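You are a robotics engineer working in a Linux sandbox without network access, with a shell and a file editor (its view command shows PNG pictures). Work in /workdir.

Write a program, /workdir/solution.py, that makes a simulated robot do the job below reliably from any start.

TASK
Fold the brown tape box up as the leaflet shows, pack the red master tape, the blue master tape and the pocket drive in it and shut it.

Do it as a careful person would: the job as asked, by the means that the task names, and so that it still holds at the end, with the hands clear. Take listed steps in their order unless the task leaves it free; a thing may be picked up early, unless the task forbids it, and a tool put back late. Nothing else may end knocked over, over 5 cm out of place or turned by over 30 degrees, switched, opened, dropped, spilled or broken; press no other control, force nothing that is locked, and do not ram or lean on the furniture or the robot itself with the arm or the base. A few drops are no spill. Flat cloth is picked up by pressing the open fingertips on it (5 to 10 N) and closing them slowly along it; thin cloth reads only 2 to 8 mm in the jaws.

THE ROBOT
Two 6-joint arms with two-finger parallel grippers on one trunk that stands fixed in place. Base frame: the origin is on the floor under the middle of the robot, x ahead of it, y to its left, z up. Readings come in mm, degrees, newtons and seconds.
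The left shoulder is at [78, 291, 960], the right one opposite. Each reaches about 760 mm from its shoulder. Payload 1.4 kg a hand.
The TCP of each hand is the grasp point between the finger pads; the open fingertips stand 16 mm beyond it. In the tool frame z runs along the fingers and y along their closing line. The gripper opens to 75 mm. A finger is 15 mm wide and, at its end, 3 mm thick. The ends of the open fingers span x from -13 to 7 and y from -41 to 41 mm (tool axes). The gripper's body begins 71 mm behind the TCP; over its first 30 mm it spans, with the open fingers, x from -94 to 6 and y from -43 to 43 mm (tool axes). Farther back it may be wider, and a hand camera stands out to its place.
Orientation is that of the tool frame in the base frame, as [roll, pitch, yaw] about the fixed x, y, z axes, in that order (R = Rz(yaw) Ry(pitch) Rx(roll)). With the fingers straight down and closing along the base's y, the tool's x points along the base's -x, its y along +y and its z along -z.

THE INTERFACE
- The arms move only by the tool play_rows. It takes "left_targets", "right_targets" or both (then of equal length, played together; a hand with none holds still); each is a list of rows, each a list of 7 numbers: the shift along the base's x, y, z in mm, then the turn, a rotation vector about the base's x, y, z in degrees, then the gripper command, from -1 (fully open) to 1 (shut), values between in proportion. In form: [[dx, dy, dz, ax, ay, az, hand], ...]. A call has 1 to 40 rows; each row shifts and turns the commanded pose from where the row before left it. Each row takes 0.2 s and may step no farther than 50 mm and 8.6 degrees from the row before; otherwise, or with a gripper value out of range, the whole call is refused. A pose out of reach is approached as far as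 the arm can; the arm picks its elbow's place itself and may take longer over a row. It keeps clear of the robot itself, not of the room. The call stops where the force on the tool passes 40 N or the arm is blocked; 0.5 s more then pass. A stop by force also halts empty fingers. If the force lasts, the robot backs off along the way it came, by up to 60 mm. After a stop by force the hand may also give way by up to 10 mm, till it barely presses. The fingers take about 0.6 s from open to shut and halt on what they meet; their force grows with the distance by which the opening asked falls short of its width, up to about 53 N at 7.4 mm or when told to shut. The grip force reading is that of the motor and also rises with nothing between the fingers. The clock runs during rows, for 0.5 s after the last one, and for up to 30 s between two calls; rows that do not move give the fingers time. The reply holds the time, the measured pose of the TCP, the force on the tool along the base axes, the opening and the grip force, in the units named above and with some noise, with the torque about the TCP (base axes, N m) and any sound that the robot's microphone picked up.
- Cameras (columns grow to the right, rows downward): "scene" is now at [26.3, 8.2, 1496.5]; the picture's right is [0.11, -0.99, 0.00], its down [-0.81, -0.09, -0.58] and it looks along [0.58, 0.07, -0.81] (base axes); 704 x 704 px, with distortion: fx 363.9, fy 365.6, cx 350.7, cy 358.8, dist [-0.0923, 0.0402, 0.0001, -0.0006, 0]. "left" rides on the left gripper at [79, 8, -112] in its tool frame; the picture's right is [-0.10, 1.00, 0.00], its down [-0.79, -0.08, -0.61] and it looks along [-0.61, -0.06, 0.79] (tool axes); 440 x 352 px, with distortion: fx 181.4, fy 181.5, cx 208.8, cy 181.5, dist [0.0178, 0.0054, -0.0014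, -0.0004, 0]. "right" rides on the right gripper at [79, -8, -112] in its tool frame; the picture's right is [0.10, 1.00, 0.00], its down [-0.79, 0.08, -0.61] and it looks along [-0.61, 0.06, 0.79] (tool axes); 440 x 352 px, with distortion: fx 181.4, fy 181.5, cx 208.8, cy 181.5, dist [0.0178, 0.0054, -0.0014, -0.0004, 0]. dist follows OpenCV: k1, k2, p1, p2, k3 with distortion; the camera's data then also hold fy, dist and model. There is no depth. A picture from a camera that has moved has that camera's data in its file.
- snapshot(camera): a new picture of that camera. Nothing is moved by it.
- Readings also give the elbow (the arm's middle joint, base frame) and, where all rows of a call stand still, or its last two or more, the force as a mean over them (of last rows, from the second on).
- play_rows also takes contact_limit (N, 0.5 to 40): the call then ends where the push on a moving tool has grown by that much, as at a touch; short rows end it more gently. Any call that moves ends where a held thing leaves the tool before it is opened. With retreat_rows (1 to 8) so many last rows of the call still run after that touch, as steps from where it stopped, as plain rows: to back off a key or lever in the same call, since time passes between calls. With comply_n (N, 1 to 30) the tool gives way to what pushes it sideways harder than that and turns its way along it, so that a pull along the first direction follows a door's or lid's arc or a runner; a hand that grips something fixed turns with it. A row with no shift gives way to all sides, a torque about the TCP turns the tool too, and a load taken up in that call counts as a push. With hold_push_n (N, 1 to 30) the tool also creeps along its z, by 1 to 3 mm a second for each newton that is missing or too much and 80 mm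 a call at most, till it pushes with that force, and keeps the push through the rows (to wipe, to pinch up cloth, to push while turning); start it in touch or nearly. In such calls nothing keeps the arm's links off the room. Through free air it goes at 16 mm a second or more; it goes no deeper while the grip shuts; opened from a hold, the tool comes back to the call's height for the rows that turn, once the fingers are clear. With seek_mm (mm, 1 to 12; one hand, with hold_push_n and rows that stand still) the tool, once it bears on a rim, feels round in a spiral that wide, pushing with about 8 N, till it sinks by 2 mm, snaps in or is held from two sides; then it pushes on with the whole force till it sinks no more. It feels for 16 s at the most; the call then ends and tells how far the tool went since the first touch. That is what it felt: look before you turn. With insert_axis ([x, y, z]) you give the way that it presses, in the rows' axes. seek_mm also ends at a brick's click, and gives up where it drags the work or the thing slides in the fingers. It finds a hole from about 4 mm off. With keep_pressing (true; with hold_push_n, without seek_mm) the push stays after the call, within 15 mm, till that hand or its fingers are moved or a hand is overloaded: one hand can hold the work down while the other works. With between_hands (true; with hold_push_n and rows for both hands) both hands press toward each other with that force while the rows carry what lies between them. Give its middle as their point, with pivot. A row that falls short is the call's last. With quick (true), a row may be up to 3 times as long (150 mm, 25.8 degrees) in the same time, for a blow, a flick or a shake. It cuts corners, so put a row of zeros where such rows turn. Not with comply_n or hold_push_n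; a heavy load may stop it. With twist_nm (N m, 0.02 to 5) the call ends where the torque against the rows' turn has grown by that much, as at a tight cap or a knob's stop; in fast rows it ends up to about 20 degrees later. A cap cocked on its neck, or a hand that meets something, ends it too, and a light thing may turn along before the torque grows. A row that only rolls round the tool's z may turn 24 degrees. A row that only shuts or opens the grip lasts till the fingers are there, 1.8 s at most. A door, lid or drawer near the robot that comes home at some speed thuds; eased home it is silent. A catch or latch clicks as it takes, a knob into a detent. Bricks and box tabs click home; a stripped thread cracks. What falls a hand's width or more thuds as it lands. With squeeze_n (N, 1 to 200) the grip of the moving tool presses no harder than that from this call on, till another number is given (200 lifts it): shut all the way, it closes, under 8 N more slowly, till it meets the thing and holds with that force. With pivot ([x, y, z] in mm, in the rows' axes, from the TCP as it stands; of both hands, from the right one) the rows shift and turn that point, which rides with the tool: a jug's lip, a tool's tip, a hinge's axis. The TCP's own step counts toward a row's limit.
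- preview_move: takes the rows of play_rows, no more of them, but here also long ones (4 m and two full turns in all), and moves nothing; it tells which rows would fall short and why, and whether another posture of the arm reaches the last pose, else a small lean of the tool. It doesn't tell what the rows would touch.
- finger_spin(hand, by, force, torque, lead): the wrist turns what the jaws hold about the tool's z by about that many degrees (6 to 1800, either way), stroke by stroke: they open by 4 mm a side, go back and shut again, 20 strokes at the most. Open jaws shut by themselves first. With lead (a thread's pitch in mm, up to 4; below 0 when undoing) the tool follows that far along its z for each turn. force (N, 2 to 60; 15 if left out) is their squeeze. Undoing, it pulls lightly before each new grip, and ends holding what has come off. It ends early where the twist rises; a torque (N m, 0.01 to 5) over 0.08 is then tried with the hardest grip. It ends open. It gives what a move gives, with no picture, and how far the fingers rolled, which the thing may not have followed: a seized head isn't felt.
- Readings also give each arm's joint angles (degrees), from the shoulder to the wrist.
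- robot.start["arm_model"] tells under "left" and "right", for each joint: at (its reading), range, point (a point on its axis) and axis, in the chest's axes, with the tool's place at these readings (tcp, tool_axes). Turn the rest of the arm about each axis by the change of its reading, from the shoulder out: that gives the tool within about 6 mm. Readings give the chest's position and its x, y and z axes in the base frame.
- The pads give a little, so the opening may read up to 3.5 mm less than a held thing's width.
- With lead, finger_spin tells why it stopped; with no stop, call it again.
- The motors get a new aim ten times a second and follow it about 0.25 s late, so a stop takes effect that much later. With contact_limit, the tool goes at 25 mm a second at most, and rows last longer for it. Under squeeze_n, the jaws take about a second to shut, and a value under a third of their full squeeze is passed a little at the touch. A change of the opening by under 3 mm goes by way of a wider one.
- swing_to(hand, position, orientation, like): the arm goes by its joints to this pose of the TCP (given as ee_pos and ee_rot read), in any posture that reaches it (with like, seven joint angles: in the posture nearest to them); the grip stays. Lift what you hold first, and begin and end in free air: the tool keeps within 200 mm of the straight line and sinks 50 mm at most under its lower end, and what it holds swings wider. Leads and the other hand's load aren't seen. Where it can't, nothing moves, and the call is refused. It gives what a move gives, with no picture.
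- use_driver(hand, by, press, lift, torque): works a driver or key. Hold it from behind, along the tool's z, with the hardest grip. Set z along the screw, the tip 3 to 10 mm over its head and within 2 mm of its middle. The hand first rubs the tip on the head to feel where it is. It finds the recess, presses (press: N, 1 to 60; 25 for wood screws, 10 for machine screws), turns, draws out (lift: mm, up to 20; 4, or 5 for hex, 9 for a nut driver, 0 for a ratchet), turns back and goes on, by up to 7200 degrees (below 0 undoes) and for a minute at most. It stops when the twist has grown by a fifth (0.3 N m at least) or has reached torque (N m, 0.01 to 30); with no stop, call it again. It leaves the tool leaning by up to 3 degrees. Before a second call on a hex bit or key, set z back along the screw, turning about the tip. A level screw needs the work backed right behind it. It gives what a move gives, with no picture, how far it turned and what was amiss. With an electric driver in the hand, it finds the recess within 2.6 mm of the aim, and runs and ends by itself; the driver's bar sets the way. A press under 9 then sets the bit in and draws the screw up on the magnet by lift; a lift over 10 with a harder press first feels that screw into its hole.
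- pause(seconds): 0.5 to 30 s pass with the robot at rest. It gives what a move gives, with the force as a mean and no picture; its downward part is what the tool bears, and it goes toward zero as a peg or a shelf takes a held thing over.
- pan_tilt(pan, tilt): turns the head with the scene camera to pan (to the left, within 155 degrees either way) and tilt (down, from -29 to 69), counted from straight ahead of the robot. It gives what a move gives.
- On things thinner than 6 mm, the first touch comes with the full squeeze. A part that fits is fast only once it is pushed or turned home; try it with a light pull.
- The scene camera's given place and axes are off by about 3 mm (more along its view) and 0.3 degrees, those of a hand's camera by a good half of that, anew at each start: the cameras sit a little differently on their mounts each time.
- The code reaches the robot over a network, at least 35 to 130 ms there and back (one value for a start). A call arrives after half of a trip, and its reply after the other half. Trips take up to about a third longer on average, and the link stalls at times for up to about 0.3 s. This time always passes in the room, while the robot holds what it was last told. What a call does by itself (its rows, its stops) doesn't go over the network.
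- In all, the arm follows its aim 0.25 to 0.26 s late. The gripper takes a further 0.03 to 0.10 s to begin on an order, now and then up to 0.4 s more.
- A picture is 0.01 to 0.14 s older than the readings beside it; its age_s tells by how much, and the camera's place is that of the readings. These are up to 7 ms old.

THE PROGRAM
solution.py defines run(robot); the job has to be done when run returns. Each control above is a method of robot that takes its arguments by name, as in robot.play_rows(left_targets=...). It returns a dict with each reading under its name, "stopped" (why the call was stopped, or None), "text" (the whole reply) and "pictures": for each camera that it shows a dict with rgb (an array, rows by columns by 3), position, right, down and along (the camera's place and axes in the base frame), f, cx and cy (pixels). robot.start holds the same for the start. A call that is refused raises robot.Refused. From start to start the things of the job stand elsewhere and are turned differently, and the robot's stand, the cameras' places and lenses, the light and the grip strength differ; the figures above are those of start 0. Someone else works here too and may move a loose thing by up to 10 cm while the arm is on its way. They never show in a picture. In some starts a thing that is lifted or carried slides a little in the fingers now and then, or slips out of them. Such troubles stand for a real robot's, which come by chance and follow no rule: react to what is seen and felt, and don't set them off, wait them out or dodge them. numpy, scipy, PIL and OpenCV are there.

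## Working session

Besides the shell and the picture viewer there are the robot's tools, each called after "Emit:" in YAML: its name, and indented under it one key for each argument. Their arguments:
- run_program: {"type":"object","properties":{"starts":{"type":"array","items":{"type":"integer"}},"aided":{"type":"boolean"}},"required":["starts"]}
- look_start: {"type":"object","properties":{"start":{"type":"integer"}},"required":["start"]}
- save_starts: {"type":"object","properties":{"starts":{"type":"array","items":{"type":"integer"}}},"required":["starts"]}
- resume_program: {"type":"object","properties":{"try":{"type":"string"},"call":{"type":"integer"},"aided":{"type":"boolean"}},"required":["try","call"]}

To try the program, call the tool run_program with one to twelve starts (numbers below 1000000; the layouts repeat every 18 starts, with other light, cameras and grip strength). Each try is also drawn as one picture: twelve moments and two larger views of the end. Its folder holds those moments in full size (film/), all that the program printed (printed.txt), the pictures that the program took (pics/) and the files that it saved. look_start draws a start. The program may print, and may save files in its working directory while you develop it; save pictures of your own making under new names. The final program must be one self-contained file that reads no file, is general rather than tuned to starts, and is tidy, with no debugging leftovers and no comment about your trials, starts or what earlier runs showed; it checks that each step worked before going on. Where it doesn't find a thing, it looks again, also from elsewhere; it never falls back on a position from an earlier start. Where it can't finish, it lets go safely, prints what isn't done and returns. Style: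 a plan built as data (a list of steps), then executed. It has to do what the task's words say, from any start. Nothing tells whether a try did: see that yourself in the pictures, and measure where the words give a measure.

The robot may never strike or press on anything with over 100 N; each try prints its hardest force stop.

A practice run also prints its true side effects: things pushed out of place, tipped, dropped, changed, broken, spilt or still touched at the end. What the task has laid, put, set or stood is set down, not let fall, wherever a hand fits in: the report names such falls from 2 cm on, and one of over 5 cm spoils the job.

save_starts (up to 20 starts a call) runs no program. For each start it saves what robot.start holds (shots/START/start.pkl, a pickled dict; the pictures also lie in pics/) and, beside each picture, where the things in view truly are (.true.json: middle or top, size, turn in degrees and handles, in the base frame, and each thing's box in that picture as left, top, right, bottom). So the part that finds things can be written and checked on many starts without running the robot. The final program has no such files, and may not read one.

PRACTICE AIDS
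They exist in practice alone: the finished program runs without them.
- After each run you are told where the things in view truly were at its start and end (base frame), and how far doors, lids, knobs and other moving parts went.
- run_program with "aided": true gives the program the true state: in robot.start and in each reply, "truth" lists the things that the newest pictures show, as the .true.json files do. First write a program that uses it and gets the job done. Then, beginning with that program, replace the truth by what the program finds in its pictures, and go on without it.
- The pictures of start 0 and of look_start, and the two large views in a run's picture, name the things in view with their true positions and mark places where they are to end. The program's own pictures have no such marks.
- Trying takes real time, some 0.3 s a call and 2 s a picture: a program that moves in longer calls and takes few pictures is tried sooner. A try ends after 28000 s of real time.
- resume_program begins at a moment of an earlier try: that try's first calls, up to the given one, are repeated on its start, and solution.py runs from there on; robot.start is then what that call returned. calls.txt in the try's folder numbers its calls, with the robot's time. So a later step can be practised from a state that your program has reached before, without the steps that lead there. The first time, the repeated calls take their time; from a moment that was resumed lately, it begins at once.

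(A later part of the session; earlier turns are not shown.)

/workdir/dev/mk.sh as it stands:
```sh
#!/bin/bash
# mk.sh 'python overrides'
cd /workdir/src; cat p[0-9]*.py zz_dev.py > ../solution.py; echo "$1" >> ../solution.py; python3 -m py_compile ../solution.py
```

```bash
cd /workdir; sed -n 1,16p runs/063_start13/log.txt | cut -c1-200; echo; grep -n -B6 -A4 "TROUBLE" runs/063_start161/log.txt | cut -c1-200; python3 dev/calls.py 063 13:22-30; python3 dev/calls.py 063 161:226-234
```

```text
#0 ===== find the box t=0 box(535,28,1)28/0 
#3 desk 305.0
#16 ===== put the things aside t=25 
#19 item s pocket drive 0.45 [ 590. -268.   84.] [-1.2  1.1 26. ]
#22 item r pocket drive 0.80 [ 592. -262.   58.] [1.  7.4 0. ]
#23   drag pocket drive [ 592. -262.   58.] [-121.   32.]
#24   (the force on the tool passed)
#27 TROUBLE a move was stopped: stopped in row 7 (right hand): the force on the tool passed its limit at 40 N (the readings are from after the stop); the commande  
#35 ===== fold up the far side t=58 
#39 slid l want [412 163   1] is [416 159   3] F [ 3 -3  8] w0 box(469,89,0)27/0  
#44   moved 
#48 slid l want [378 192   1] is [381 190   3] F [ 2 -3  9] w0 box(415,134,0)25/0  
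#53   moved 
#63   pry from 0 tilt 53: 14/15 w62 F[ 4  1 22] a22 w23 F[-1 -3 12] a12 (-3, 0, 0) box(417,135,0)25/0 fS=12
#75   pry from 12 tilt 53: 16/16 w62 F[ 4  2 21] a34 w46 F[-2  0 16] a67 (-3, 0, 0) box(415,133,0)25/0 fS=67
#86   lift from 31 tilt 53: w 57>12 (-1, 0, 0) box(417,133,0)25/0 fS=135

44-#197   lift from 31 tilt 29: w 70>43 (2, 0, 0) box(481,154,0)25/0 nS=58
45-#208   lift from 32 tilt 27: w 60>16 (2, 0, 0) box(482,155,0)26/0 nS=105
46-#218   over from 60 tilt 27 w 21/20 (2, 0, 0) [-2. -3. 18.] box(485,158,0)26/0 nS=137 nBE=-5 nFE=-5
47-#224 ===== fold in the ears t=441 box(486,159,0)26/0 nS=78 nBE=-0 nFE=-0
48-#224   ears {'fBE': -1, 'nBE': -1, 'fFE': -2, 'nFE': -2} 
49-#229   (ke that pose from this posture)
50:#232 TROUBLE a move was stopped: row 1 (row 1: the arm can't take that pose from this posture; short by 0.0 mm and 3.0 degrees) box(432,133,1)1/0  
51-#237   ears {'fBE': -1, 'nBE': -1, 'fFE': -2, 'nFE': -2} 
52-#245   moved box(418,134,0)0/0 
53-#252 look l    0.56 0.84 s1 n171 d[ 1.1 -4.9 -0.2] 
54-#254   ear -5 -5 1.9 box(418,134,1)0/0 fS=90 fBE=-5
13 #23 r 3/3  tip [ -78 -289   51] q [  8  65  42  64  92 -84] ord-q [ 0  0  1 -1  0  0] lag [-2 -1 -4] F [0 0 1] w0
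13 #24 r 7/26  the force on the tool tip [ -87 -284    0] q [  9  68  48  58  91 -84] ord-q [ 0  3  2  2 -2  0] lag [-29   2 -39] F [-2 -2  0] w0
13 #25 r 12/12  tip [ -84 -288   64] q [  8  69  32  74  91 -85] ord-q [ 0  0 -1  0  0  0] lag [4 1 8] F [-1  0 -1] w26
13 #30 l 27/27  tip [-113  525  240] q [-37 -11 108  84  92 -40] ord-q [0 0 0 0 0 0] lag [0 0 0] F [1 0 1] w75
13 #30 r 27/27  tip [-528 -248  240] q [-38 -10 107  84  91 -37] ord-q [0 0 0 0 0 0] lag [0 0 0] F [ 0  0 -1] w73
161 #228 l 18/18  tip [ 27 -16  40] q [ 22  52  68  54  88 -66] ord-q [ 0  1  1  1  0 -1] lag [-12   1 -10] F [ 2 -1  4] w2
161 #229 l 5/5  tip [ 28 -15  40] q [ 22  52  68  54  88 -65] ord-q [ 1 -2 -5 10  0 -1] lag [-11  -1  38] F [2 0 0] w20
161 #230 l 12/12  tip [ 55 -26 111] q [ 20  53  50  67  88 -66] ord-q [  0  13 -36  26   0  -1] lag [ 0 -1 47] F [1 0 1] w75
```

```bash
cd /workdir; cat src/p7_items.py
```

```text
# ---------------------------------------------------------------- the things to pack

GRIP_HEIGHT = 6.0
SPARE_SPOTS = [vec(x, y) for x in range(300, 470, 20) for y in range(-230, -500, -20)]
DRAGS = [length * vec(cosd(way), sind(way)) for length in (35, 60, 90, 125) for way in range(0, 360, 15)]
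PAD_SIDE = -200.0       # behind the mat and to the right of this y the desk bears a raised pad


def grasp_of(job, pose):
    """The grasp from above that the right hand can take of a thing at a pose, if any."""
    x, y, yaw = pose
    grasps = [Goal(vec(x, y, TABLE + GRIP_HEIGHT), rz(wrap(yaw, 180) + spin) @ DOWN, OPEN) for spin in (0, -180, 180)]
    return next((goal for goal in grasps if x > 265 and job.rig.reaches("right", goal, 8)), None)


def crowding(job, name, spot):
    """By how much a thing at a spot would come too near the blank, the other things, the desk's edge and the pad."""
    outside = vec(job.desk_edge + MAT_DEPTH - 8 - spot[0], spot[1] - PAD_SIDE)
    pad = np.linalg.norm(np.maximum(outside, 0)) + 2 * min(outside.max(), 0)
    lacks = [55 - gap_to_box(job, spot), 2 * (job.desk_edge + 65 - spot[0]), 55 - pad]
    lacks += [112 - np.linalg.norm(spot - pose[:2]) for other, pose in job.items.items() if other != name and other not in job.packed]
    return np.maximum(lacks, 0).sum()


def spare_spot(job, name):
    """A free place on the desk, well within the right hand's reach."""
    return min(SPARE_SPOTS, key=lambda spot: crowding(job, name, spot) + max(0, 80 - gap_to_box(job, spot))
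               + 0.08 * np.linalg.norm(spot - job.items[name][:2]))


def gap_to_box(job, spot):
    """How far a spot lies outside the flat blank."""
    x, y, _ = job.box.local(vec(*spot[:2], TABLE))
    return min(np.hypot(max(abs(x) - half, 0), max(front - y, y - 371, 0)) for half, front in ((143, -154), (93, -208)))


def in_the_way(job, name):
    x, y, _ = job.items[name]
    return gap_to_box(job, (x, y)) < 62 or not grasp_of(job, job.items[name]) or (y > -175 and abs(x - job.station("walls")[0]) < 215)


def sight(job, name, goal):
    """Hovers over a thing and looks; says whether it lies where it was taken to be. In doubt the head's camera decides."""
    hover, expected = goal.but(place=vec(*goal.place[:2], TABLE + 75)), job.items[name]
    job.rig.travel(right=hover)
    view = job.eyes.take("right")
    score, found = job.eyes.refine(view, name, expected, 32.0)
    check_item(job, view, name, score, found)  # DEV
    if score > (0.33 if alike(found, expected, 15) else 0.58):
        job.items[name] = found
        return alike(found, expected, 20)
    job.find_items()
    job.rig.travel(right=hover)
    return alike(job.items[name], expected, 8)


def alike(pose, other, reach):
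    return np.linalg.norm(pose[:2] - other[:2]) < reach and abs(wrap(pose[2] - other[2], 180)) < 1.6 * reach


def touching(job, spot, height=THICK, elbow=15):
    """The right hand's shut fingertips over a spot of the desk."""
    place = vec(*spot[:2], TABLE + height)
    return Goal(place, ry(12) @ DOWN, 0) if spot[0] < 300 else fingertips_on(job.rig, "right", place, elbow)


def drag_cost(job, name, shift):
    crowded = [crowding(job, name, job.items[name][:2] + share * shift) for share in np.linspace(0.2, 1, 5)]
    return max(crowded) + np.mean(crowded) + 0.1 * np.linalg.norm(shift)


def drag_item(job, name):
    """Presses a fingertip on a thing and drags it to where it can be grasped, or toward there."""
    pose = job.items[name]

    def short(shift):
        spot = pose[:2] + shift
        within = all(grasp_of(job, pose + np.append(shift + more * unit(shift), turned)) for more, turned in ((-14, -6), (-14, 6), (22, 0)))
        return 0 if within else max(5, np.linalg.norm(spot - shoulder("right")[:2]) - 485, 295 - spot[0])
    useful = [shift for shift in DRAGS if short(shift) <= max(0, short(vec(0, 0)) - 45)] or DRAGS
    shift = min(useful, key=lambda shift: 2 * short(shift) + drag_cost(job, name, shift))
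    slide_item(job, name, touching(job, pose[:2] - 11 * unit(shift)), shift, 15.0)


def hook_item(job, name):
    """Draws a thing in by its far edge with the slanting finger, since the outstretched arm presses too lightly to drag it.

    The stroke is so short that a finger that slips stays on top of the thing.
    """
    pose = job.items[name]
    inward = atan2d(*(shoulder("right") - pose)[1::-1])
    way = min((vec(cosd(inward + off), sind(inward + off)) for off in (0, -12, 12)), key=lambda way: round(drag_cost(job, name, 45 * way)))
    half = 0.5 / np.max(np.abs(way @ rz(pose[2])[:2, :2]) / ITEMS[name])
    starts = [touching(job, pose[:2] - back * way, THICK - 3, 4) for back in np.arange(half + 12, 0, -3)]
    start = next((goal for goal in starts if job.rig.reaches("right", goal, 4)), starts[-1])
    say('  hook half %.0f back %.0f lean %.0f' % (half, np.linalg.norm(start.place[:2] - pose[:2]), np.degrees(np.arccos(-start.axes[2, 2]))))  # DEV
    slide_item(job, name, start, way * (np.linalg.norm(start.place[:2] - pose[:2]) + half - 18), 7.0)


def slide_item(job, name, start, shift, push):
    job.rig.go("right", start.but(place=start.place + 35 * Z, rows=3))
    say('  drag', name, job.items[name].round(), shift.round())  # DEV
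    slide(job.rig, "right", start, vec(*shift, 0), push, 0.45)
    job.items[name] = job.items[name] + vec(*shift, 0)
    job.find_items()
    say('  dragged', name, job.items[name].round(), [(t['centre'], t['yaw'], t['tilt']) for t in REC.items if np.hypot(*(job.items[name][:2] - t['centre'][:2])) < 60])  # DEV


def draw_in(job, name):
    """Brings a thing that is too far or too near to be grasped some way into reach."""
    if sight(job, name, touching(job, job.items[name]).but(opening=OPEN)):
        far = np.linalg.norm(job.items[name][:2] - shoulder("right")[:2]) > 640
        (hook_item if far else drag_item)(job, name)


def pick_up(job, name):
    """Grasps a thing and lifts it a little; says whether that was done."""
    rig, grasp = job.rig, grasp_of(job, job.items[name])
    if grasp is None:
        draw_in(job, name)
        return False
    grasp = sight(job, name, grasp) and grasp_of(job, job.items[name])
    if not grasp:
        return False
    rig.aim("right", grasp.but(place=grasp.place + 36 * Z), grasp.but(place=grasp.place + 20 * Z, pace=8.0))
    rig.go("right", grasp.but(pace=8.0), grasp.but(rows=1))
    shut = grasp.but(opening=0)
    rig.go("right", shut, shut.but(rows=4))
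    tell(job, 'right', 'grasp')  # DEV
    if abs(rig.width("right") - ITEMS[name][1] + 1) > 5:
        job.misled[name] += [job.items[name]] * (rig.width("right") < 10)
        rig.go("right", grasp.but(rows=3), grasp.but(place=grasp.place + 40 * Z))
        job.find_items()
        return False
    rig.carrying = name
    rig.go("right", shut.but(place=grasp.place + 24 * Z, pace=10.0))
    return True


def carry(job, name, goal):
    """Carries the thing that is held low over the desk, in case it slips, but well clear of the box and the other things."""
    way = np.linspace(job.rig.where("right")[:2], goal.place[:2], 12)
    crosses = any(np.linalg.norm(way - pose[:2], axis=1).min() < 105 for other, pose in job.items.items() if other != name)
    job.rig.travel(74.0 if gap_to_box(job, way[0]) == 0 else 48.0 if crosses else 30.0, right=goal)


def set_down(job, name, goal):
    """Lowers the thing that is held until it rests, and lets go; if it hangs askew, a light grip lets it settle."""
    rig, loose = job.rig, goal.but(opening=ITEMS[name][1] + 7)
    short = lambda: rig.where("right")[2] - goal.place[2]
    if rig.width("right") < 30:
        raise Trouble("the %s slipped out of the hand" % name)
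    rig.go("right", goal.but(place=goal.place + 10 * Z, pace=14.0), goal.but(pace=6.0), goal.but(force=-1.0 * Z, rows=2))
    tell(job, 'right', 'put')  # DEV
    if 7 < short() < 32:
        rig.go("right", goal.but(force=-2.0 * Z, rows=8), squeeze=3)
        tell(job, 'right', 'settled')  # DEV
    if short() > 15:
        raise Trouble("the %s came down on something" % name)
    rig.carrying = None
    rig.go("right", loose.but(rows=3), loose.but(place=goal.place + 66 * Z, pace=14.0), squeeze=200)


def put_aside(job, name):
    goal = Goal(vec(*spare_spot(job, name), TABLE + GRIP_HEIGHT), DOWN, 0)
    carry(job, name, goal.but(place=goal.place + 24 * Z))
    set_down(job, name, goal)
    job.items[name] = vec(*goal.place[:2], 0)
    job.find_items()


def clear_desk(job):
    """Puts the things that lie on the blank, or where it will be worked on, aside."""
    job.find_items()
    for _ in range(16):
        if job.rig.carrying:
            put_aside(job, job.rig.carrying)
        names = [name for name in ITEMS if in_the_way(job, name)]
        if not names:
            return
        pick_up(job, min(names, key=lambda name: job.items[name][0]))
    raise Trouble("the things could not be put aside")


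def lies_at(job, name, pose):
    """Whether a thing shows at a pose, to the right hand's camera or else to the head's."""
    view = job.eyes.take("right")
    score, found = job.eyes.refine(view, name, pose, 24.0)
    check_item(job, view, name, score, found)  # DEV
    return score > 0.33 or job.eyes.refine(job.overview(), name, pose, 24.0)[0] > 0.25


def pack(job, name, x, y, spin):
    """Lays a thing at its place in the box; one that is still in the hand from a failed attempt is grasped anew."""
    rig = job.rig
    if rig.carrying:
        job.find_items()
        put_aside(job, name)
    bring_box(job, job.station("packing"))
    job.find_items()
    if not any(pick_up(job, name) for _ in range(8)):
        raise Trouble("the %s could not be picked up" % name)
    put = lambda y, height: Goal(job.box.at(x, y, height), job.box.axes @ rz(spin) @ DOWN, 0)
    if job.box.local(rig.where("right"))[1] < -150:
        carry(job, name, put(-190, 30))
    job.approach("right", lambda: put(y, 74), height=74.0)
    rig.go("right", put(y, 74))
    set_down(job, name, put(y, CARD + GRIP_HEIGHT))
    job.eyes.moved(spread=2.0)
    job.items[name] = vec(*put(y, 0).place[:2], job.eyes.pose[2] + spin)
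    if not lies_at(job, name, job.items[name]):
        raise Trouble("the %s is not to be seen in the box" % name)
    job.packed.append(name)
    say('  packed', name, [np.r_[(rz(-REC.truth['']['yaw']) @ (vec(*t['centre']) - REC.truth['']['centre'])), wrap(t['yaw'] - REC.truth['']['yaw'], 180)].round() for t in REC.items] if REC.truth else '')  # DEV
```

```bash
cd /workdir; cp -r src /tmp/src_063; dev/mk.sh 'OVERRIDE=0;GO_ON=False;SAB={1:4,3:4,4:5,6:5,7:4,8:5}'; tail -1 solution.py; timeout 500 python3 dev/dry.py 1 2>&1 | tail -4
```

```text
OVERRIDE=0;GO_ON=False;SAB={1:4,3:4,4:5,6:5,7:4,8:5}
1  108 drag put drag drag put dragbox fS:53 nS:45 fW:53 nW:43 fl:53 put put put {'lock_front:r': [4, 0]}
```

Emit:
run_program:
  starts: [1,3,4,6,7,8]
  aided: true

```text
start 1: the program ran to its end; ended at 1287 s after 658 calls; force stops 1, the hardest at 40 N; side effects: none; picture: runs/064_start1/film.png
truly, at the start (base frame, mm): brown tape box middle [331.0, 238.0, 751.0], turned -1.0 degrees; master tape middle [309.0, -217.0, 758.0], turned -99.0 degrees; brown tape box inside top [331.0, 239.0, 753.0], turned -1.0 degrees; master tape middle [509.0, -84.0, 758.0], turned -125.0 degrees; pocket drive middle [659.0, -80.0, 758.0], turned -162.0 degrees; brown tape box front wall middle [328.0, 115.0, 751.0], turned to -0.0 degrees (shut 90.0, open 0.0); brown tape box wall top middle [328.0, 87.0, 751.0], turned to -0.0 degrees (shut 90.0, open 0.0); brown tape box inner wall middle [327.0, 58.0, 751.0], turned to 0.0 degrees (shut 90.0, open 0.0); brown tape box left front ear middle [211.0, 118.0, 751.0], turned to -0.0 degrees (shut 90.0, open 0.0); brown tape box left side middle [214.0, 241.0, 751.0], turned to 0.0 degrees (shut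 90.0, open 0.0); brown tape box right front ear middle [445.0, 112.0, 751.0], turned to -0.0 degrees (shut 90.0, open 0.0); brown tape box right side middle [448.0, 235.0, 751.0], turned to 0.0 degrees (shut 90.0, open 0.0); brown tape box back wall middle [334.0, 360.0, 751.0], turned to -0.0 degrees (shut 90.0, open 0.0); brown tape box left back ear middle [217.0, 362.0, 751.0], turned to 0.0 degrees (shut 90.0, open 0.0); brown tape box right back ear middle [451.0, 357.0, 751.0], turned to 0.0 degrees (shut 90.0, open 0.0); brown tape box lid middle [337.0, 477.0, 751.0], turned to 0.0 degrees (shut 90.0, open 0.0)
truly, at the end (base frame, mm): brown tape box wall top middle [405.0, -156.0, 803.0], turned to 89.1 degrees (shut 90.0, open 0.0); brown tape box front wall middle [405.0, -160.0, 777.0], turned to 89.4 degrees (shut 90.0, open 0.0); brown tape box inner wall middle [405.0, -152.0, 778.0], turned to 90.1 degrees (shut 90.0, open 0.0); brown tape box lid flap middle [405.0, -148.0, 776.0], turned to 85.6 degrees (shut 90.0, open 0.0)
truly, parts that move: brown tape box front wall turns from 90 (shut) to 0 (open) degrees: -0 at the start, -2 to 91.2 on the way, 89.4 at the end; brown tape box wall top turns from 90 (shut) to 0 (open) degrees: -0 at the start, -0.2 to 98.2 on the way, 89.1 at the end; brown tape box inner wall turns from 90 (shut) to 0 (open) degrees: 0 at the start, 0 to 108.8 on the way, 90.1 at the end; brown tape box left front ear turns from 90 (shut) to 0 (open) degrees: -0 at the start, -15.8 to 152.1 on the way, 89.6 at the end; brown tape box left side turns from 90 (shut) to 0 (open) degrees: 0 at the start, 0 to 143.6 on the way, 90.8 at the end; brown tape box right front ear turns from 90 (shut) to 0 (open) degrees: -0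 at the start, -20.7 to 152 on the way, 89.6 at the end; brown tape box right side turns from 90 (shut) to 0 (open) degrees: 0 at the start, 0 to 145.5 on the way, 89.6 at the end; brown tape box back wall turns from 90 (shut) to 0 (open) degrees: -0 at the start, -1 to 90.5 on the way, 87.6 at the end
trouble: sabotage
The box is folded, packed and shut.

start 3: the program ran to its end; ended at 1202 s after 601 calls; force stops 1, the hardest at 40 N; side effects: none; picture: runs/064_start3/film.png
truly, at the start (base frame, mm): brown tape box middle [503.0, 188.0, 751.0], turned 8.0 degrees; master tape middle [390.0, -104.0, 758.0], turned 150.0 degrees; brown tape box inside top [503.0, 189.0, 753.0], turned 8.0 degrees; master tape middle [473.0, -275.0, 758.0], turned 6.0 degrees; pocket drive middle [512.0, -102.0, 758.0], turned -81.0 degrees; brown tape box left side middle [387.0, 172.0, 751.0], turned to 0.0 degrees (shut 90.0, open 0.0); brown tape box left front ear middle [403.0, 51.0, 751.0], turned to -0.0 degrees (shut 90.0, open 0.0); brown tape box left back ear middle [371.0, 293.0, 751.0], turned to 0.0 degrees (shut 90.0, open 0.0); brown tape box front wall middle [519.0, 66.0, 751.0], turned to -0.0 degrees (shut 90.0, open 0.0); brown tape box wall top middle [523.0, 38.0, 751.0], turned to -0.0 degrees (shut 90.0, open 0.0); brown tape box back wall middle [487.0, 309.0, 751.0], turned to -0.0 degrees (shut 90.0, open 0.0); brown tape box inner wall middle [527.0, 10.0, 751.0], turned to -0.0 degrees (shut 90.0, open 0.0); brown tape box left lid wing middle [365.0, 414.0, 751.0], turned to 0.0 degrees (shut 90.0, open 0.0); brown tape box right side middle [619.0, 203.0, 751.0], turned to 0.0 degrees (shut 90.0, open 0.0);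 brown tape box lid middle [472.0, 425.0, 751.0], turned to 0.0 degrees (shut 90.0, open 0.0); brown tape box right front ear middle [635.0, 81.0, 751.0], turned to -0.0 degrees (shut 90.0, open 0.0)
truly, at the end (base frame, mm): brown tape box middle [400.0, -64.0, 751.0], turned -1.0 degrees; brown tape box left front ear middle [336.0, -157.0, 777.0], turned to 89.6 degrees (shut 90.0, open 0.0); brown tape box wall top middle [399.0, -158.0, 803.0], turned to 89.2 degrees (shut 90.0, open 0.0); brown tape box front wall middle [399.0, -161.0, 777.0], turned to 89.4 degrees (shut 90.0, open 0.0); brown tape box inner wall middle [399.0, -154.0, 777.0], turned to 90.0 degrees (shut 90.0, open 0.0); brown tape box lid flap middle [399.0, -150.0, 775.0], turned to 85.5 degrees (shut 90.0, open 0.0); brown tape box left side middle [309.0, -63.0, 777.0], turned to 89.8 degrees (shut 90.0, open 0.0)
truly, parts that move: brown tape box left side turns from 90 (shut) to 0 (open) degrees: 0 at the start, 0 to 144.2 on the way, 89.8 at the end; brown tape box left front ear turns from 90 (shut) to 0 (open) degrees: -0 at the start, -17.2 to 151.9 on the way, 89.6 at the end; brown tape box left back ear turns from 90 (shut) to 0 (open) degrees: 0 at the start, -17.5 to 164.3 on the way, 91.9 at the end; brown tape box front wall turns from 90 (shut) to 0 (open) degrees: -0 at the start, -1.3 to 90.9 on the way, 89.4 at the end; brown tape box wall top turns from 90 (shut) to 0 (open) degrees: -0 at the start, -0.3 to 98.2 on the way, 89.2 at the end; brown tape box back wall turns from 90 (shut) to 0 (open) degrees: -0 at the start, -1.5 to 89.8 on the way, 87.7 at the end; brown tape box inner wall turns from 90 (shut) to 0 (open) degrees: -0 at the start, -0 to 109.2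 on the way, 90 at the end; brown tape box left lid wing turns from 90 (shut) to 0 (open) degrees: 0 at the start, 0 to 162.1 on the way, 91.5 at the end
trouble: sabotage
The box is folded, packed and shut.

start 4: the program ran to its end; ended at 1234 s after 630 calls; force stops 2, the hardest at 40 N; side effects: none; picture: runs/064_start4/film.png
truly, at the start (base frame, mm): brown tape box middle [394.0, 42.0, 752.0], turned 13.0 degrees; master tape middle [416.0, -272.0, 758.0], turned -10.0 degrees; brown tape box inside top [394.0, 43.0, 753.0], turned 13.0 degrees; master tape middle [473.0, -385.0, 758.0], turned -96.0 degrees; pocket drive middle [329.0, -387.0, 758.0], turned -90.0 degrees; brown tape box left side middle [280.0, 16.0, 752.0], turned to -0.0 degrees (shut 90.0, open 0.0); brown tape box left front ear middle [306.0, -103.0, 752.0], turned to -0.0 degrees (shut 90.0, open 0.0); brown tape box left back ear middle [253.0, 135.0, 752.0], turned to -0.0 degrees (shut 90.0, open 0.0); brown tape box front wall middle [420.0, -78.0, 752.0], turned to -0.0 degrees (shut 90.0, open 0.0); brown tape box wall top middle [427.0, -106.0, 752.0], turned to -0.0 degrees (shut 90.0, open 0.0); brown tape box inner wall middle [433.0, -134.0, 752.0], turned to 0.0 degrees (shut 90.0, open 0.0); brown tape box back wall middle [367.0, 161.0, 752.0], turned to -0.1 degrees (shut 90.0, open 0.0); brown tape box right side middle [508.0, 67.0, 752.0], turned to -0.0 degrees (shut 90.0, open 0.0); brown tape box right front ear middle [535.0, -52.0, 752.0], turned to -0.0 degrees (shut 90.0, open 0.0); brown tape box left lid wing middle [237.0, 256.0, 752.0], turned to 0.0 degrees (shut 90.0, open 0.0); brown tape box right back ear middle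 [482.0, 186.0, 752.0], turned to -0.0 degrees (shut 90.0, open 0.0)
truly, at the end (base frame, mm): brown tape box middle [398.0, -64.0, 751.0], turned -1.0 degrees; master tape middle [433.0, -102.0, 761.0], turned 88.0 degrees; brown tape box inside top [398.0, -63.0, 753.0], turned -1.0 degrees; master tape middle [357.0, -95.0, 761.0], turned -91.0 degrees; pocket drive middle [393.0, -17.0, 761.0], turned 179.0 degrees; brown tape box wall top middle [397.0, -158.0, 803.0], turned to 87.1 degrees (shut 90.0, open 0.0); brown tape box front wall middle [397.0, -161.0, 777.0], turned to 89.4 degrees (shut 90.0, open 0.0); brown tape box inner wall middle [397.0, -154.0, 778.0], turned to 92.1 degrees (shut 90.0, open 0.0); brown tape box lid flap middle [397.0, -150.0, 778.0], turned to 86.6 degrees (shut 90.0, open 0.0); brown tape box right front ear middle [459.0, -159.0, 777.0], turned to 89.6 degrees (shut 90.0, open 0.0); brown tape box left side middle [307.0, -63.0, 777.0], turned to 89.6 degrees (shut 90.0, open 0.0)
truly, parts that move: brown tape box left side turns from 90 (shut) to 0 (open) degrees: -0 at the start, -0 to 142.9 on the way, 89.6 at the end; brown tape box left front ear turns from 90 (shut) to 0 (open) degrees: -0 at the start, -13.9 to 150.7 on the way, 89.6 at the end; brown tape box left back ear turns from 90 (shut) to 0 (open) degrees: -0 at the start, -14.1 to 165.1 on the way, 92.8 at the end; brown tape box front wall turns from 90 (shut) to 0 (open) degrees: -0 at the start, -2.9 to 91.1 on the way, 89.4 at the end; brown tape box wall top turns from 90 (shut) to 0 (open) degrees: -0 at the start, -0.2 to 98.4 on the way, 87.1 at the end; brown tape box inner wall turns from 90 (shut) to 0 (open) degrees: 0 at the start, -0.1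 to 108.5 on the way, 92.1 at the end; brown tape box back wall turns from 90 (shut) to 0 (open) degrees: -0.1 at the start, -1.3 to 1.8 on the way, 0 at the end; brown tape box right side turns from 90 (shut) to 0 (open) degrees: -0 at the start, -0 to 144.4 on the way, 89.6 at the end
trouble: sabotage
The box is folded, packed and shut.

start 6: the program ran to its end; ended at 1450 s after 726 calls; force stops 0; side effects: none; picture: runs/064_start6/film.png
truly, at the start (base frame, mm): brown tape box middle [478.0, 157.0, 751.0], turned 3.0 degrees; master tape middle [557.0, -254.0, 758.0], turned -25.0 degrees; brown tape box inside top [478.0, 159.0, 753.0], turned 3.0 degrees; master tape middle [648.0, -42.0, 758.0], turned 125.0 degrees; pocket drive middle [460.0, -130.0, 758.0], turned -90.0 degrees; brown tape box left side middle [361.0, 150.0, 751.0], turned to 0.0 degrees (shut 90.0, open 0.0); brown tape box left front ear middle [368.0, 28.0, 751.0], turned to -0.0 degrees (shut 90.0, open 0.0); brown tape box left back ear middle [354.0, 272.0, 751.0], turned to 0.0 degrees (shut 90.0, open 0.0); brown tape box front wall middle [485.0, 35.0, 751.0], turned to -0.0 degrees (shut 90.0, open 0.0); brown tape box wall top middle [487.0, 7.0, 751.0], turned to -0.0 degrees (shut 90.0, open 0.0); brown tape box inner wall middle [489.0, -22.0, 751.0], turned to 0.0 degrees (shut 90.0, open 0.0); brown tape box back wall middle [471.0, 279.0, 751.0], turned to -0.0 degrees (shut 90.0, open 0.0); brown tape box left lid wing middle [356.0, 393.0, 751.0], turned to 0.0 degrees (shut 90.0, open 0.0); brown tape box right side middle [595.0, 164.0, 751.0], turned to 0.0 degrees (shut 90.0, open 0.0); brown tape box right front ear middle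 [602.0, 42.0, 751.0], turned to -0.0 degrees (shut 90.0, open 0.0); brown tape box lid middle [464.0, 396.0, 751.0], turned to 0.0 degrees (shut 90.0, open 0.0)
truly, at the end (base frame, mm): brown tape box middle [422.0, -67.0, 751.0], turned 0.0 degrees; master tape middle [458.0, -98.0, 761.0], turned 90.0 degrees; brown tape box inside top [422.0, -65.0, 753.0], turned 0.0 degrees; master tape middle [379.0, -100.0, 761.0], turned -89.0 degrees; pocket drive middle [418.0, -17.0, 761.0], turned -1.0 degrees; brown tape box wall top middle [422.0, -160.0, 803.0], turned to 89.6 degrees (shut 90.0, open 0.0); brown tape box front wall middle [422.0, -164.0, 777.0], turned to 89.4 degrees (shut 90.0, open 0.0); brown tape box inner wall middle [422.0, -156.0, 777.0], turned to 89.6 degrees (shut 90.0, open 0.0); brown tape box lid flap middle [422.0, -152.0, 778.0], turned to 86.5 degrees (shut 90.0, open 0.0)
truly, parts that move: brown tape box left side turns from 90 (shut) to 0 (open) degrees: 0 at the start, 0 to 137.4 on the way, 89.6 at the end; brown tape box left front ear turns from 90 (shut) to 0 (open) degrees: -0 at the start, -5.7 to 151.3 on the way, 89.6 at the end; brown tape box left back ear turns from 90 (shut) to 0 (open) degrees: 0 at the start, -5.7 to 165.2 on the way, 93.1 at the end; brown tape box front wall turns from 90 (shut) to 0 (open) degrees: -0 at the start, -6.2 to 91.4 on the way, 89.4 at the end; brown tape box wall top turns from 90 (shut) to 0 (open) degrees: -0 at the start, -0.2 to 98.2 on the way, 89.6 at the end; brown tape box inner wall turns from 90 (shut) to 0 (open) degrees: 0 at the start, 0 to 111 on the way, 89.6 at the end; brown tape box back wall turns from 90 (shut) to 0 (open) degrees: -0 at the start, -1.2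 to 1.5 on the way, 0 at the end; brown tape box left lid wing turns from 90 (shut) to 0 (open) degrees: 0 at the start, 0 to 161 on the way, 91.9 at the end
trouble: the inner wall did not lock
trouble: sabotage
The box is folded, packed and shut.

start 7: the program ran to its end; ended at 1181 s after 610 calls; force stops 1, the hardest at 40 N; side effects: none; picture: runs/064_start7/film.png
truly, at the start (base frame, mm): brown tape box middle [472.0, 62.0, 751.0], turned 14.0 degrees; master tape middle [368.0, -218.0, 758.0], turned 171.0 degrees; brown tape box inside top [472.0, 64.0, 753.0], turned 14.0 degrees; master tape middle [503.0, -296.0, 758.0], turned -176.0 degrees; pocket drive middle [621.0, -168.0, 758.0], turned -153.0 degrees; brown tape box left side middle [358.0, 33.0, 751.0], turned to 0.0 degrees (shut 90.0, open 0.0); brown tape box left back ear middle [329.0, 151.0, 751.0], turned to 0.0 degrees (shut 90.0, open 0.0); brown tape box left front ear middle [389.0, -85.0, 751.0], turned to -0.0 degrees (shut 90.0, open 0.0); brown tape box back wall middle [442.0, 181.0, 751.0], turned to -0.0 degrees (shut 90.0, open 0.0); brown tape box left lid wing middle [308.0, 271.0, 751.0], turned to 0.0 degrees (shut 90.0, open 0.0); brown tape box inner wall middle [516.0, -112.0, 751.0], turned to -0.0 degrees (shut 90.0, open 0.0); brown tape box wall top middle [509.0, -84.0, 751.0], turned to -0.0 degrees (shut 90.0, open 0.0); brown tape box front wall middle [502.0, -56.0, 751.0], turned to -0.0 degrees (shut 90.0, open 0.0); brown tape box lid middle [413.0, 294.0, 751.0], turned to 0.0 degrees (shut 90.0, open 0.0); brown tape box right side middle [586.0, 91.0, 751.0], turned to 0.0 degrees (shut 90.0, open 0.0); brown tape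 box right back ear middle [555.0, 209.0, 751.0], turned to 0.0 degrees (shut 90.0, open 0.0)
truly, at the end (base frame, mm): brown tape box middle [394.0, -59.0, 751.0], turned 0.0 degrees; brown tape box left front ear middle [332.0, -152.0, 777.0], turned to 89.6 degrees (shut 90.0, open 0.0); brown tape box wall top middle [394.0, -152.0, 803.0], turned to 84.5 degrees (shut 90.0, open 0.0); brown tape box front wall middle [394.0, -156.0, 777.0], turned to 89.5 degrees (shut 90.0, open 0.0); brown tape box inner wall middle [394.0, -148.0, 778.0], turned to 94.6 degrees (shut 90.0, open 0.0); brown tape box lid flap middle [394.0, -144.0, 775.0], turned to 85.5 degrees (shut 90.0, open 0.0)
truly, parts that move: brown tape box left side turns from 90 (shut) to 0 (open) degrees: 0 at the start, 0 to 144.1 on the way, 90.7 at the end; brown tape box left back ear turns from 90 (shut) to 0 (open) degrees: 0 at the start, -17.5 to 164.9 on the way, 92.7 at the end; brown tape box left front ear turns from 90 (shut) to 0 (open) degrees: -0 at the start, -17.2 to 152 on the way, 89.6 at the end; brown tape box back wall turns from 90 (shut) to 0 (open) degrees: -0 at the start, -1.4 to 90.5 on the way, 87.7 at the end; brown tape box left lid wing turns from 90 (shut) to 0 (open) degrees: 0 at the start, 0 to 163.4 on the way, 92.7 at the end; brown tape box inner wall turns from 90 (shut) to 0 (open) degrees: -0 at the start, -0.1 to 110 on the way, 94.6 at the end; brown tape box wall top turns from 90 (shut) to 0 (open) degrees: -0 at the start, -0.2 to 92.1 on the way, 84.5 at the end; brown tape box front wall turns from 90 (shut) to 0 (open) degrees: -0 at the start, -2.2 to 91.2 on the way, 89.5 at the end
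trouble: sabotage
The box is folded, packed and shut.

start 8: the program ran to its end; ended at 1221 s after 615 calls; force stops 1, the hardest at 40 N; side effects: none; picture: runs/064_start8/film.png
truly, at the start (base frame, mm): brown tape box middle [341.0, 257.0, 751.0], turned 13.0 degrees; master tape middle [255.0, -68.0, 758.0], turned -76.0 degrees; brown tape box inside top [340.0, 258.0, 753.0], turned 13.0 degrees; master tape middle [389.0, -7.0, 758.0], turned 40.0 degrees; pocket drive middle [542.0, -41.0, 758.0], turned 97.0 degrees; brown tape box left front ear middle [253.0, 112.0, 751.0], turned to -0.0 degrees (shut 90.0, open 0.0); brown tape box inner wall middle [380.0, 82.0, 751.0], turned to -0.0 degrees (shut 90.0, open 0.0); brown tape box wall top middle [374.0, 109.0, 751.0], turned to -0.0 degrees (shut 90.0, open 0.0); brown tape box front wall middle [367.0, 137.0, 751.0], turned to -0.0 degrees (shut 90.0, open 0.0); brown tape box left side middle [226.0, 231.0, 751.0], turned to 0.0 degrees (shut 90.0, open 0.0); brown tape box back wall middle [314.0, 376.0, 751.0], turned to -0.0 degrees (shut 90.0, open 0.0); brown tape box right side middle [455.0, 282.0, 751.0], turned to 0.0 degrees (shut 90.0, open 0.0); brown tape box left back ear middle [200.0, 350.0, 751.0], turned to 0.0 degrees (shut 90.0, open 0.0); brown tape box right back ear middle [428.0, 401.0, 751.0], turned to 0.0 degrees (shut 90.0, open 0.0); brown tape box right front ear middle [482.0, 163.0, 751.0], turned to -0.0 degrees (shut 90.0, open 0.0); brown tape box lid middle [288.0, 490.0, 751.0], turned to 0.0 degrees (shut 90.0, open 0.0)
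truly, at the end (base frame, mm): brown tape box middle [403.0, -65.0, 751.0], turned -1.0 degrees; master tape middle [441.0, -102.0, 761.0], turned 90.0 degrees; brown tape box inside top [403.0, -64.0, 753.0], turned -1.0 degrees; master tape middle [363.0, -101.0, 761.0], turned 89.0 degrees; pocket drive middle [404.0, -12.0, 761.0], turned 179.0 degrees; brown tape box wall top middle [402.0, -159.0, 803.0], turned to 88.6 degrees (shut 90.0, open 0.0); brown tape box front wall middle [402.0, -162.0, 777.0], turned to 89.4 degrees (shut 90.0, open 0.0); brown tape box inner wall middle [402.0, -155.0, 778.0], turned to 90.6 degrees (shut 90.0, open 0.0); brown tape box lid flap middle [402.0, -151.0, 776.0], turned to 85.8 degrees (shut 90.0, open 0.0); brown tape box right front ear middle [464.0, -160.0, 777.0], turned to 89.6 degrees (shut 90.0, open 0.0); brown tape box left side middle [311.0, -64.0, 777.0], turned to 89.8 degrees (shut 90.0, open 0.0)
truly, parts that move: brown tape box left front ear turns from 90 (shut) to 0 (open) degrees: -0 at the start, -20.7 to 152.1 on the way, 89.6 at the end; brown tape box inner wall turns from 90 (shut) to 0 (open) degrees: -0 at the start, -0 to 109.7 on the way, 90.6 at the end; brown tape box wall top turns from 90 (shut) to 0 (open) degrees: -0 at the start, -0.3 to 98.5 on the way, 88.6 at the end; brown tape box front wall turns from 90 (shut) to 0 (open) degrees: -0 at the start, -3 to 91.3 on the way, 89.4 at the end; brown tape box left side turns from 90 (shut) to 0 (open) degrees: 0 at the start, 0 to 145.6 on the way, 89.8 at the end; brown tape box back wall turns from 90 (shut) to 0 (open) degrees: -0 at the start, -1.1 to 1.6 on the way, 0 at the end; brown tape box right side turns from 90 (shut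) to 0 (open) degrees: 0 at the start, 0 to 145.7 on the way, 89.6 at the end; brown tape box left back ear turns from 90 (shut) to 0 (open) degrees: 0 at the start, -21 to 164.9 on the way, 92.9 at the end
trouble: sabotage
The box is folded, packed and shut.
```

```bash
cd /workdir; for s in 4 6 8 1; do echo "--- $s"; sed -n '/shut the lid/,$p' runs/064_start$s/log.txt | cut -c1-190; done
```

```text
--- 4
#590 ===== shut the lid t=1133 box(399,12,0)0/0 
#598   moved box(399,-60,0)0/0 
#602 clamp r want [  0 -94  32] is [ -3 -94  27] F [0 0 5] w9 box(399,-59,0)0/0 IW=93 
#606 flap up l want [-20 221 207] is [-22 228 204] F [2 1 0] w2 box(397,-59,1)0/0 fl=62 lid=13 
#607 flap off l want [-20 316 147] is [-23 317 145] F [ 0  0 -2] w40 box(399,-58,0)-1/0 fl=70 lid=-1 
#608 under l want [-10 300  26] is [-11 299  24] F [0 0 0] w0  
#609 118 l want [-10  28 189] is [-10  27 187] F [-2  3  0] w0 box(399,-58,1)-1/0 lid=30 
#611 horn r want [  0 -89  54] is [  0 -91  52] F [-1  0  2] w40 box(399,-61,0)-1/0  
#612 160 l want [-10 -45 108] is [-11 -44 105] F [-2  3  2] w0 lid=71 
#613 swept r want [  0 -89  54] is [ -1 -92  51] F [-1  2  2] w41 fl=90 lid=73 
#614 f[0. 0.] l want [-10 -50  96] is [-12 -46  89] F [0 0 3] w0 box(399,-62,0)-1/0 fl=100 lid=79 
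#615 f[0. 2.] l want [-10 -53  83] is [-12 -46  67] F [0 2 3] w0 lid=89 
#616 f[0. 6.] l want [-10 -53  83] is [-13 -52  71] F [-3  2  0] w0  
#617 f[0. 8.] l want [-10 -53  83] is [-11 -59  78] F [-4  3 -1] w0  
#618 f[0. 8.] l want [-10 -55  72] is [-13 -59  69] F [0 1 0] w0  
#618 tucked r want [  0 -89  54] is [ -1 -92  51] F [1 1 3] w41  
#618 SABOTAGE 5
#618 TROUBLE sabotage  
#624 look s  overview  0.47 0.45 s6 n575 d[ 6.8 -0.8  2.2] 
#626 press l want [-10 -56  56] is [-18 -43  49] F [ 1  1 16] w0 box(398,-64,0)-1/0 fl=88 lid=92 
#630 look s  overview  0.50 0.40 s8 n587 d[ 3.2 -1.7  0.3] 
#630 END fl=87
#630 wall 1334 sim 1233.6
--- 6
#686 ===== shut the lid t=1349 
#689 look r    0.83 0.67 s2 n295 d[ 1.9 -0.6  0.5] WT:82/91 IW:98/88
#694 look s  overview  0.88 0.81 s8 n569 d[ 1.4 -0.4 -0.2] IW:98/89
#694   moved box(421,-58,0)0/0 
#697 look r    0.87 0.69 s1 n303 d[ 1.5 -0.6 -0. ] IW:98/89
#698 clamp r want [  0 -94  32] is [ -1 -96  28] F [-1 -1  6] w9 IW=90 
#702 flap up l want [-20 222 207] is [-23 228 205] F [2 1 0] w2 box(420,-59,1)1/0 lid=14 fl=60 
#703 flap off l want [-20 318 147] is [-20 319 146] F [ 0  0 -1] w40 box(422,-57,0)-1/0 lid=-1 fl=70 
#704 under l want [-10 300  26] is [-12 299  24] F [-1  1  1] w0  
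#705 118 l want [-10  28 189] is [-10  26 189] F [-4  3 -1] w0 lid=30 
#707 horn r want [  0 -90  54] is [  0 -91  53] F [-1  1  2] w40 box(422,-58,0)0/0 WT=89 
#708 160 l want [-10 -45 108] is [-12 -46 104] F [-1  3  0] w0 lid=71 
#709 swept r want [  0 -90  54] is [  0 -93  51] F [0 1 2] w40 box(422,-61,0)0/0 lid=75 fl=87 
#710 f[0. 0.] l want [-10 -50  96] is [-11 -49  95] F [0 0 3] w0 box(422,-65,0)0/0 lid=78 fl=94 
#711 f[ 0. -0.] l want [-10 -53  83] is [-14 -48  62] F [-4  3  4] w0 lid=90 fl=101 
#712 f[0. 6.] l want [-10 -53  83] is [-16 -53  67] F [ 4 -2  0] w0  
#713 f[0. 8.] l want [-10 -53  83] is [-12 -62  85] F [ 4 -4  0] w0  
#714 f[0. 8.] l want [-10 -55  72] is [-14 -58  70] F [-2  2  0] w0 box(422,-66,0)0/0  
#714 tucked r want [  0 -90  54] is [  1 -96  49] F [0 1 2] w40  
#714 SABOTAGE 5
#714 TROUBLE sabotage  
#720 look s  overview  0.53 0.45 s8 n542 d[ 9.6 -1.3  1.6] 
#722 press l want [-10 -56  56] is [-16 -43  47] F [ 1  1 15] w0 box(422,-67,0)0/0 lid=93 fl=87 
#726 look s  overview  0.51 0.44 s6 n569 d[ 3.5 -2.  -0.4] 
#726 END 
#726 wall 1561 sim 1450.3
--- 8
#575 ===== shut the lid t=1119 
#578 look r    0.69 0.78 s2 n272 d[-3.7 -0.7 -0.2] IW:98/88
#583   moved box(402,-59,0)0/0 
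#587 clamp r want [  0 -94  32] is [  0 -96  29] F [1 0 8] w9 box(402,-60,0)0/0 IW=91 
#591 flap up l want [-20 222 208] is [-24 228 205] F [2 0 0] w2 box(400,-60,1)0/0 lid=13 fl=58 
#592 flap off l want [-20 321 147] is [-19 320 145] F [-2  0  0] w40 box(404,-58,0)-1/0 lid=-1 fl=67 
#593 under l want [-10 300  26] is [-11 300  25] F [-1  0  0] w0  
#594 118 l want [-10  28 189] is [-10  27 188] F [ 3 -1  1] w0 box(403,-58,0)-1/0 lid=29 
#596 horn r want [  0 -90  54] is [ -1 -91  53] F [-3  3  4] w40 box(403,-62,0)-1/0 WT=89 
#597 160 l want [-10 -45 108] is [-11 -46 104] F [-1  2  0] w0 lid=70 
#598 swept r want [  0 -90  54] is [ -1 -92  52] F [0 1 3] w40 box(403,-63,0)-1/0 lid=72 fl=88 
#599 f[0. 0.] l want [-10 -50  96] is [-11 -44  95] F [-2  8 10] w0 lid=77 fl=93 
#600 f[ 0. -0.] l want [-10 -53  83] is [-12 -46  63] F [0 1 3] w0 lid=89 fl=101 
#601 f[0. 5.] l want [-10 -53  83] is [-14 -51  67] F [ 2 -1  0] w0  
#602 f[0. 8.] l want [-10 -53  83] is [-12 -60  81] F [ 3 -2 -1] w0  
#603 f[0. 8.] l want [-10 -55  72] is [-12 -57  71] F [0 1 0] w0  
#603 tucked r want [  0 -90  54] is [ -1 -92  52] F [0 1 4] w40  
#603 SABOTAGE 5
#603 TROUBLE sabotage  
#609 look s  overview  0.37 0.49 s5 n578 d[6.  0.7 1.4] 
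#611 press l want [-10 -56  56] is [-18 -43  45] F [ 1  0 15] w0 box(403,-65,0)-1/0 lid=92 fl=88 
#615 look s  overview  0.45 0.40 s2 n570 d[-2.5 -0.7  0.6] 
#615 END fl=86
#615 wall 1287 sim 1221.3
--- 1
#606 ===== shut the lid t=1160 box(406,18,0)0/0 
#609 look r    0.87 0.80 s3 n278 d[-7.1 -2.  -0.2] WT:82/92 IW:98/88
#614 look s  overview  0.88 0.76 s7 n569 d[-6.1 -1.8 -0.2] IW:98/89
#614   moved box(405,-58,0)0/0 
#617 look r    0.88 0.82 s2 n308 d[-7.  -3.1 -0. ] IW:98/89
#618 clamp r want [  0 -94  32] is [ -3 -95  29] F [0 0 6] w9 IW=90 
#622 flap up l want [-20 222 208] is [-26 229 204] F [2 2 0] w2 box(403,-57,1)1/0 lid=13 fl=56 
#623 flap off l want [-20 321 147] is [-22 321 144] F [-1 -1 -1] w40 box(406,-55,0)-1/0 lid=-1 fl=69 
#624 under l want [-10 300  26] is [-13 300  23] F [-1  2  1] w0 box(406,-56,0)-1/0 BW=15 
#625 118 l want [-10  28 189] is [-11  28 185] F [-4  4 -1] w0 box(406,-56,1)-1/0 BW=90 lid=30 
#627 horn r want [  0 -90  54] is [  1 -90  53] F [1 1 1] w40 box(406,-59,0)0/0 WT=90 
#628 160 l want [-10 -45 108] is [-12 -44 103] F [-2  3  1] w0 lid=71 
#628 SABOTAGE 4
#628 TROUBLE sabotage  
#634 look s  overview  0.34 0.27 s1 n569 d[-5.  -3.  -0.3] 
#638 clamp r want [  0 -94  32] is [ -2 -96  28] F [-2 -2  6] w9 box(405,-61,0)0/0 BW=48 nBE=92 lid=38 
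#641 look l    0.57 0.65 s0 n289 d[-5.5 -2.9 -0.4] 
#642 under l want [-10 283  71] is [-11 283  70] F [2 1 0] w0  
#643 118 l want [-10  28 189] is [-11  25 189] F [-2  2  0] w0 BW=71 lid=53 
#645 horn r want [  0 -89  54] is [ -1 -91  51] F [-1  1  2] w40  
#646 160 l want [-10 -45 108] is [-10 -48 106] F [0 0 1] w0 BW=89 lid=72 nW=91 fW=92 
#647 swept r want [  0 -89  54] is [ -1 -93  50] F [0 1 2] w40 box(405,-62,0)0/0 BW=86 nBE=90 lid=74 fl=87 
#648 f[0. 0.] l want [-10 -50  96] is [ -9 -46  96] F [-4  1  3] w0 lid=78 fl=93 
#649 f[ 0. -0.] l want [-10 -53  83] is [-10 -47  62] F [ 2 -1  3] w0 BW=87 lid=90 fl=101 
#650 f[0. 5.] l want [-10 -53  83] is [-14 -51  67] F [-3  2  0] w0  
#651 f[0. 8.] l want [-10 -53  83] is [-11 -59  82] F [ 4 -4  0] w0  
#652 f[0. 8.] l want [-10 -55  72] is [-11 -57  70] F [ 2 -2  0] w0  
#652 tucked r want [  0 -89  54] is [ -1 -93  51] F [0 1 2] w40  
#653 out r want [   0 -132   96] is [   1 -132   96] F [ 2 -1 -1] w40 box(405,-63,0)0/0 lid=88 fl=90 
#654 press l want [-10 -56  56] is [-12 -50  47] F [ 0  0 13] w0 lid=94 fl=86 
#658 look s  overview  0.48 0.45 s9 n565 d[-5.3 -4.1  0.2] 
#658 END 
#658 wall 1364 sim 1287.1
```

View /workdir/runs/064_start4/film.png

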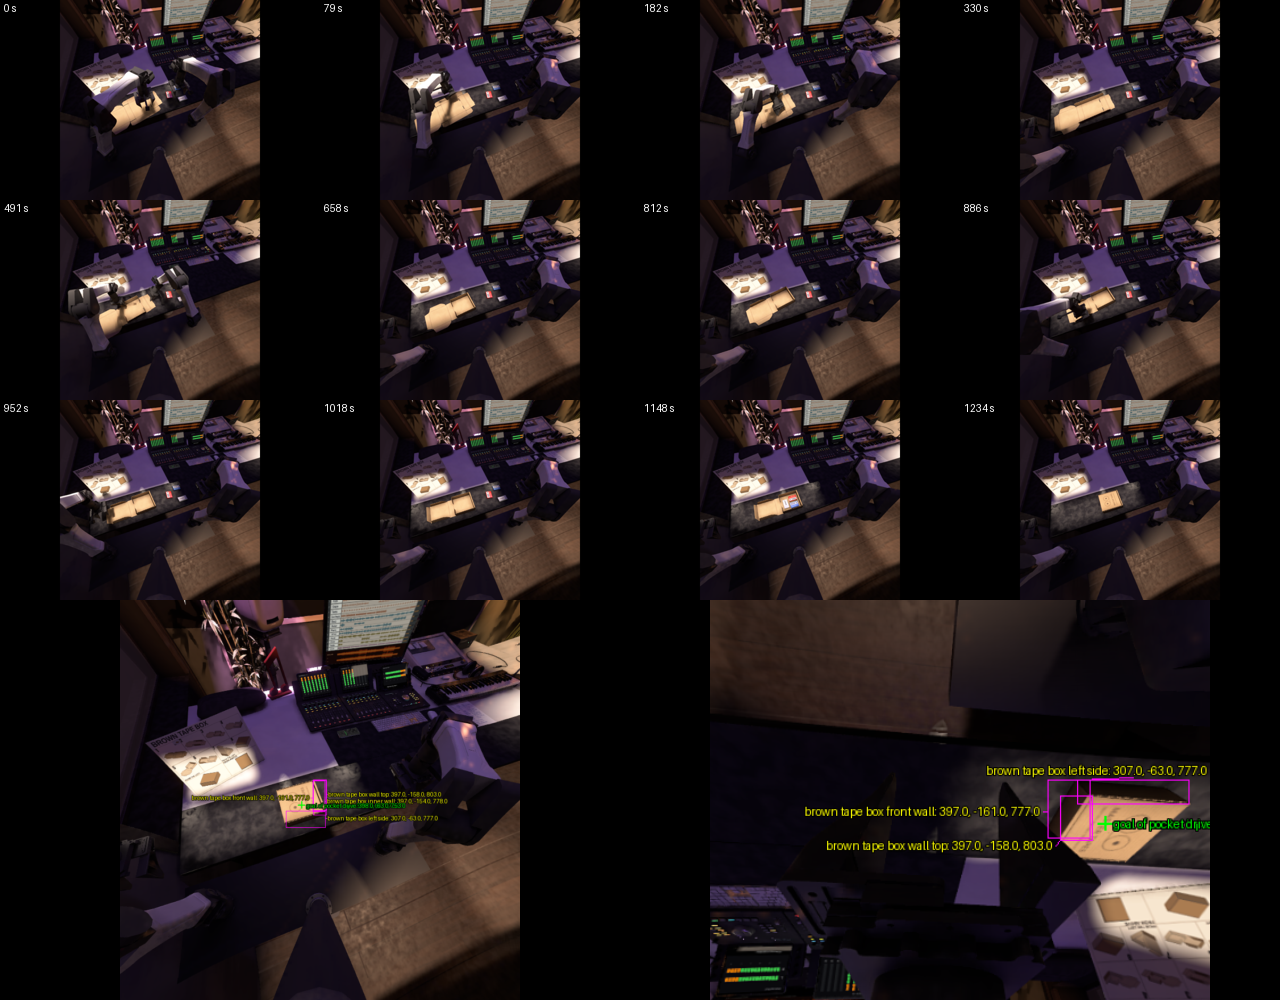

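```bash
cd /workdir; ls runs/064_start4/film runs/064_start4/pics | tail -30; python3 - <<'E'
import glob,cv2,numpy as np,os
out=[]
for s in (4,6,8,1):
    f=sorted(glob.glob(f'runs/064_start{s}/pics/*scene.png'))[-1]
    im=cv2.imread(f); c=im[330:520,290:480]
    c=cv2.resize(c,None,fx=2.6,fy=2.6,interpolation=cv2.INTER_CUBIC)
    c=(255*(c/255.)**0.7).astype('uint8'); cv2.putText(c,str(s),(5,20),0,0.7,(0,255,0),2); out.append(c)
cv2.imwrite('pics/a.png',np.vstack([np.hstack(out[:2]),np.hstack(out[2:])]))
E
```

```text
587_scene.json
587_scene.png
590_right.json
590_right.png
598_right.json
598_right.png
603_right.json
603_right.png
606_scene.json
606_scene.png
609_right.json
609_right.png
617_right.json
617_right.png
622_right.json
622_right.png
625_right.json
625_right.png
630_right.json
630_right.png
636_scene.json
636_scene.png
639_right.json
639_right.png
643_left.json
643_left.png
663_scene.json
663_scene.png
669_scene.json
669_scene.png
```

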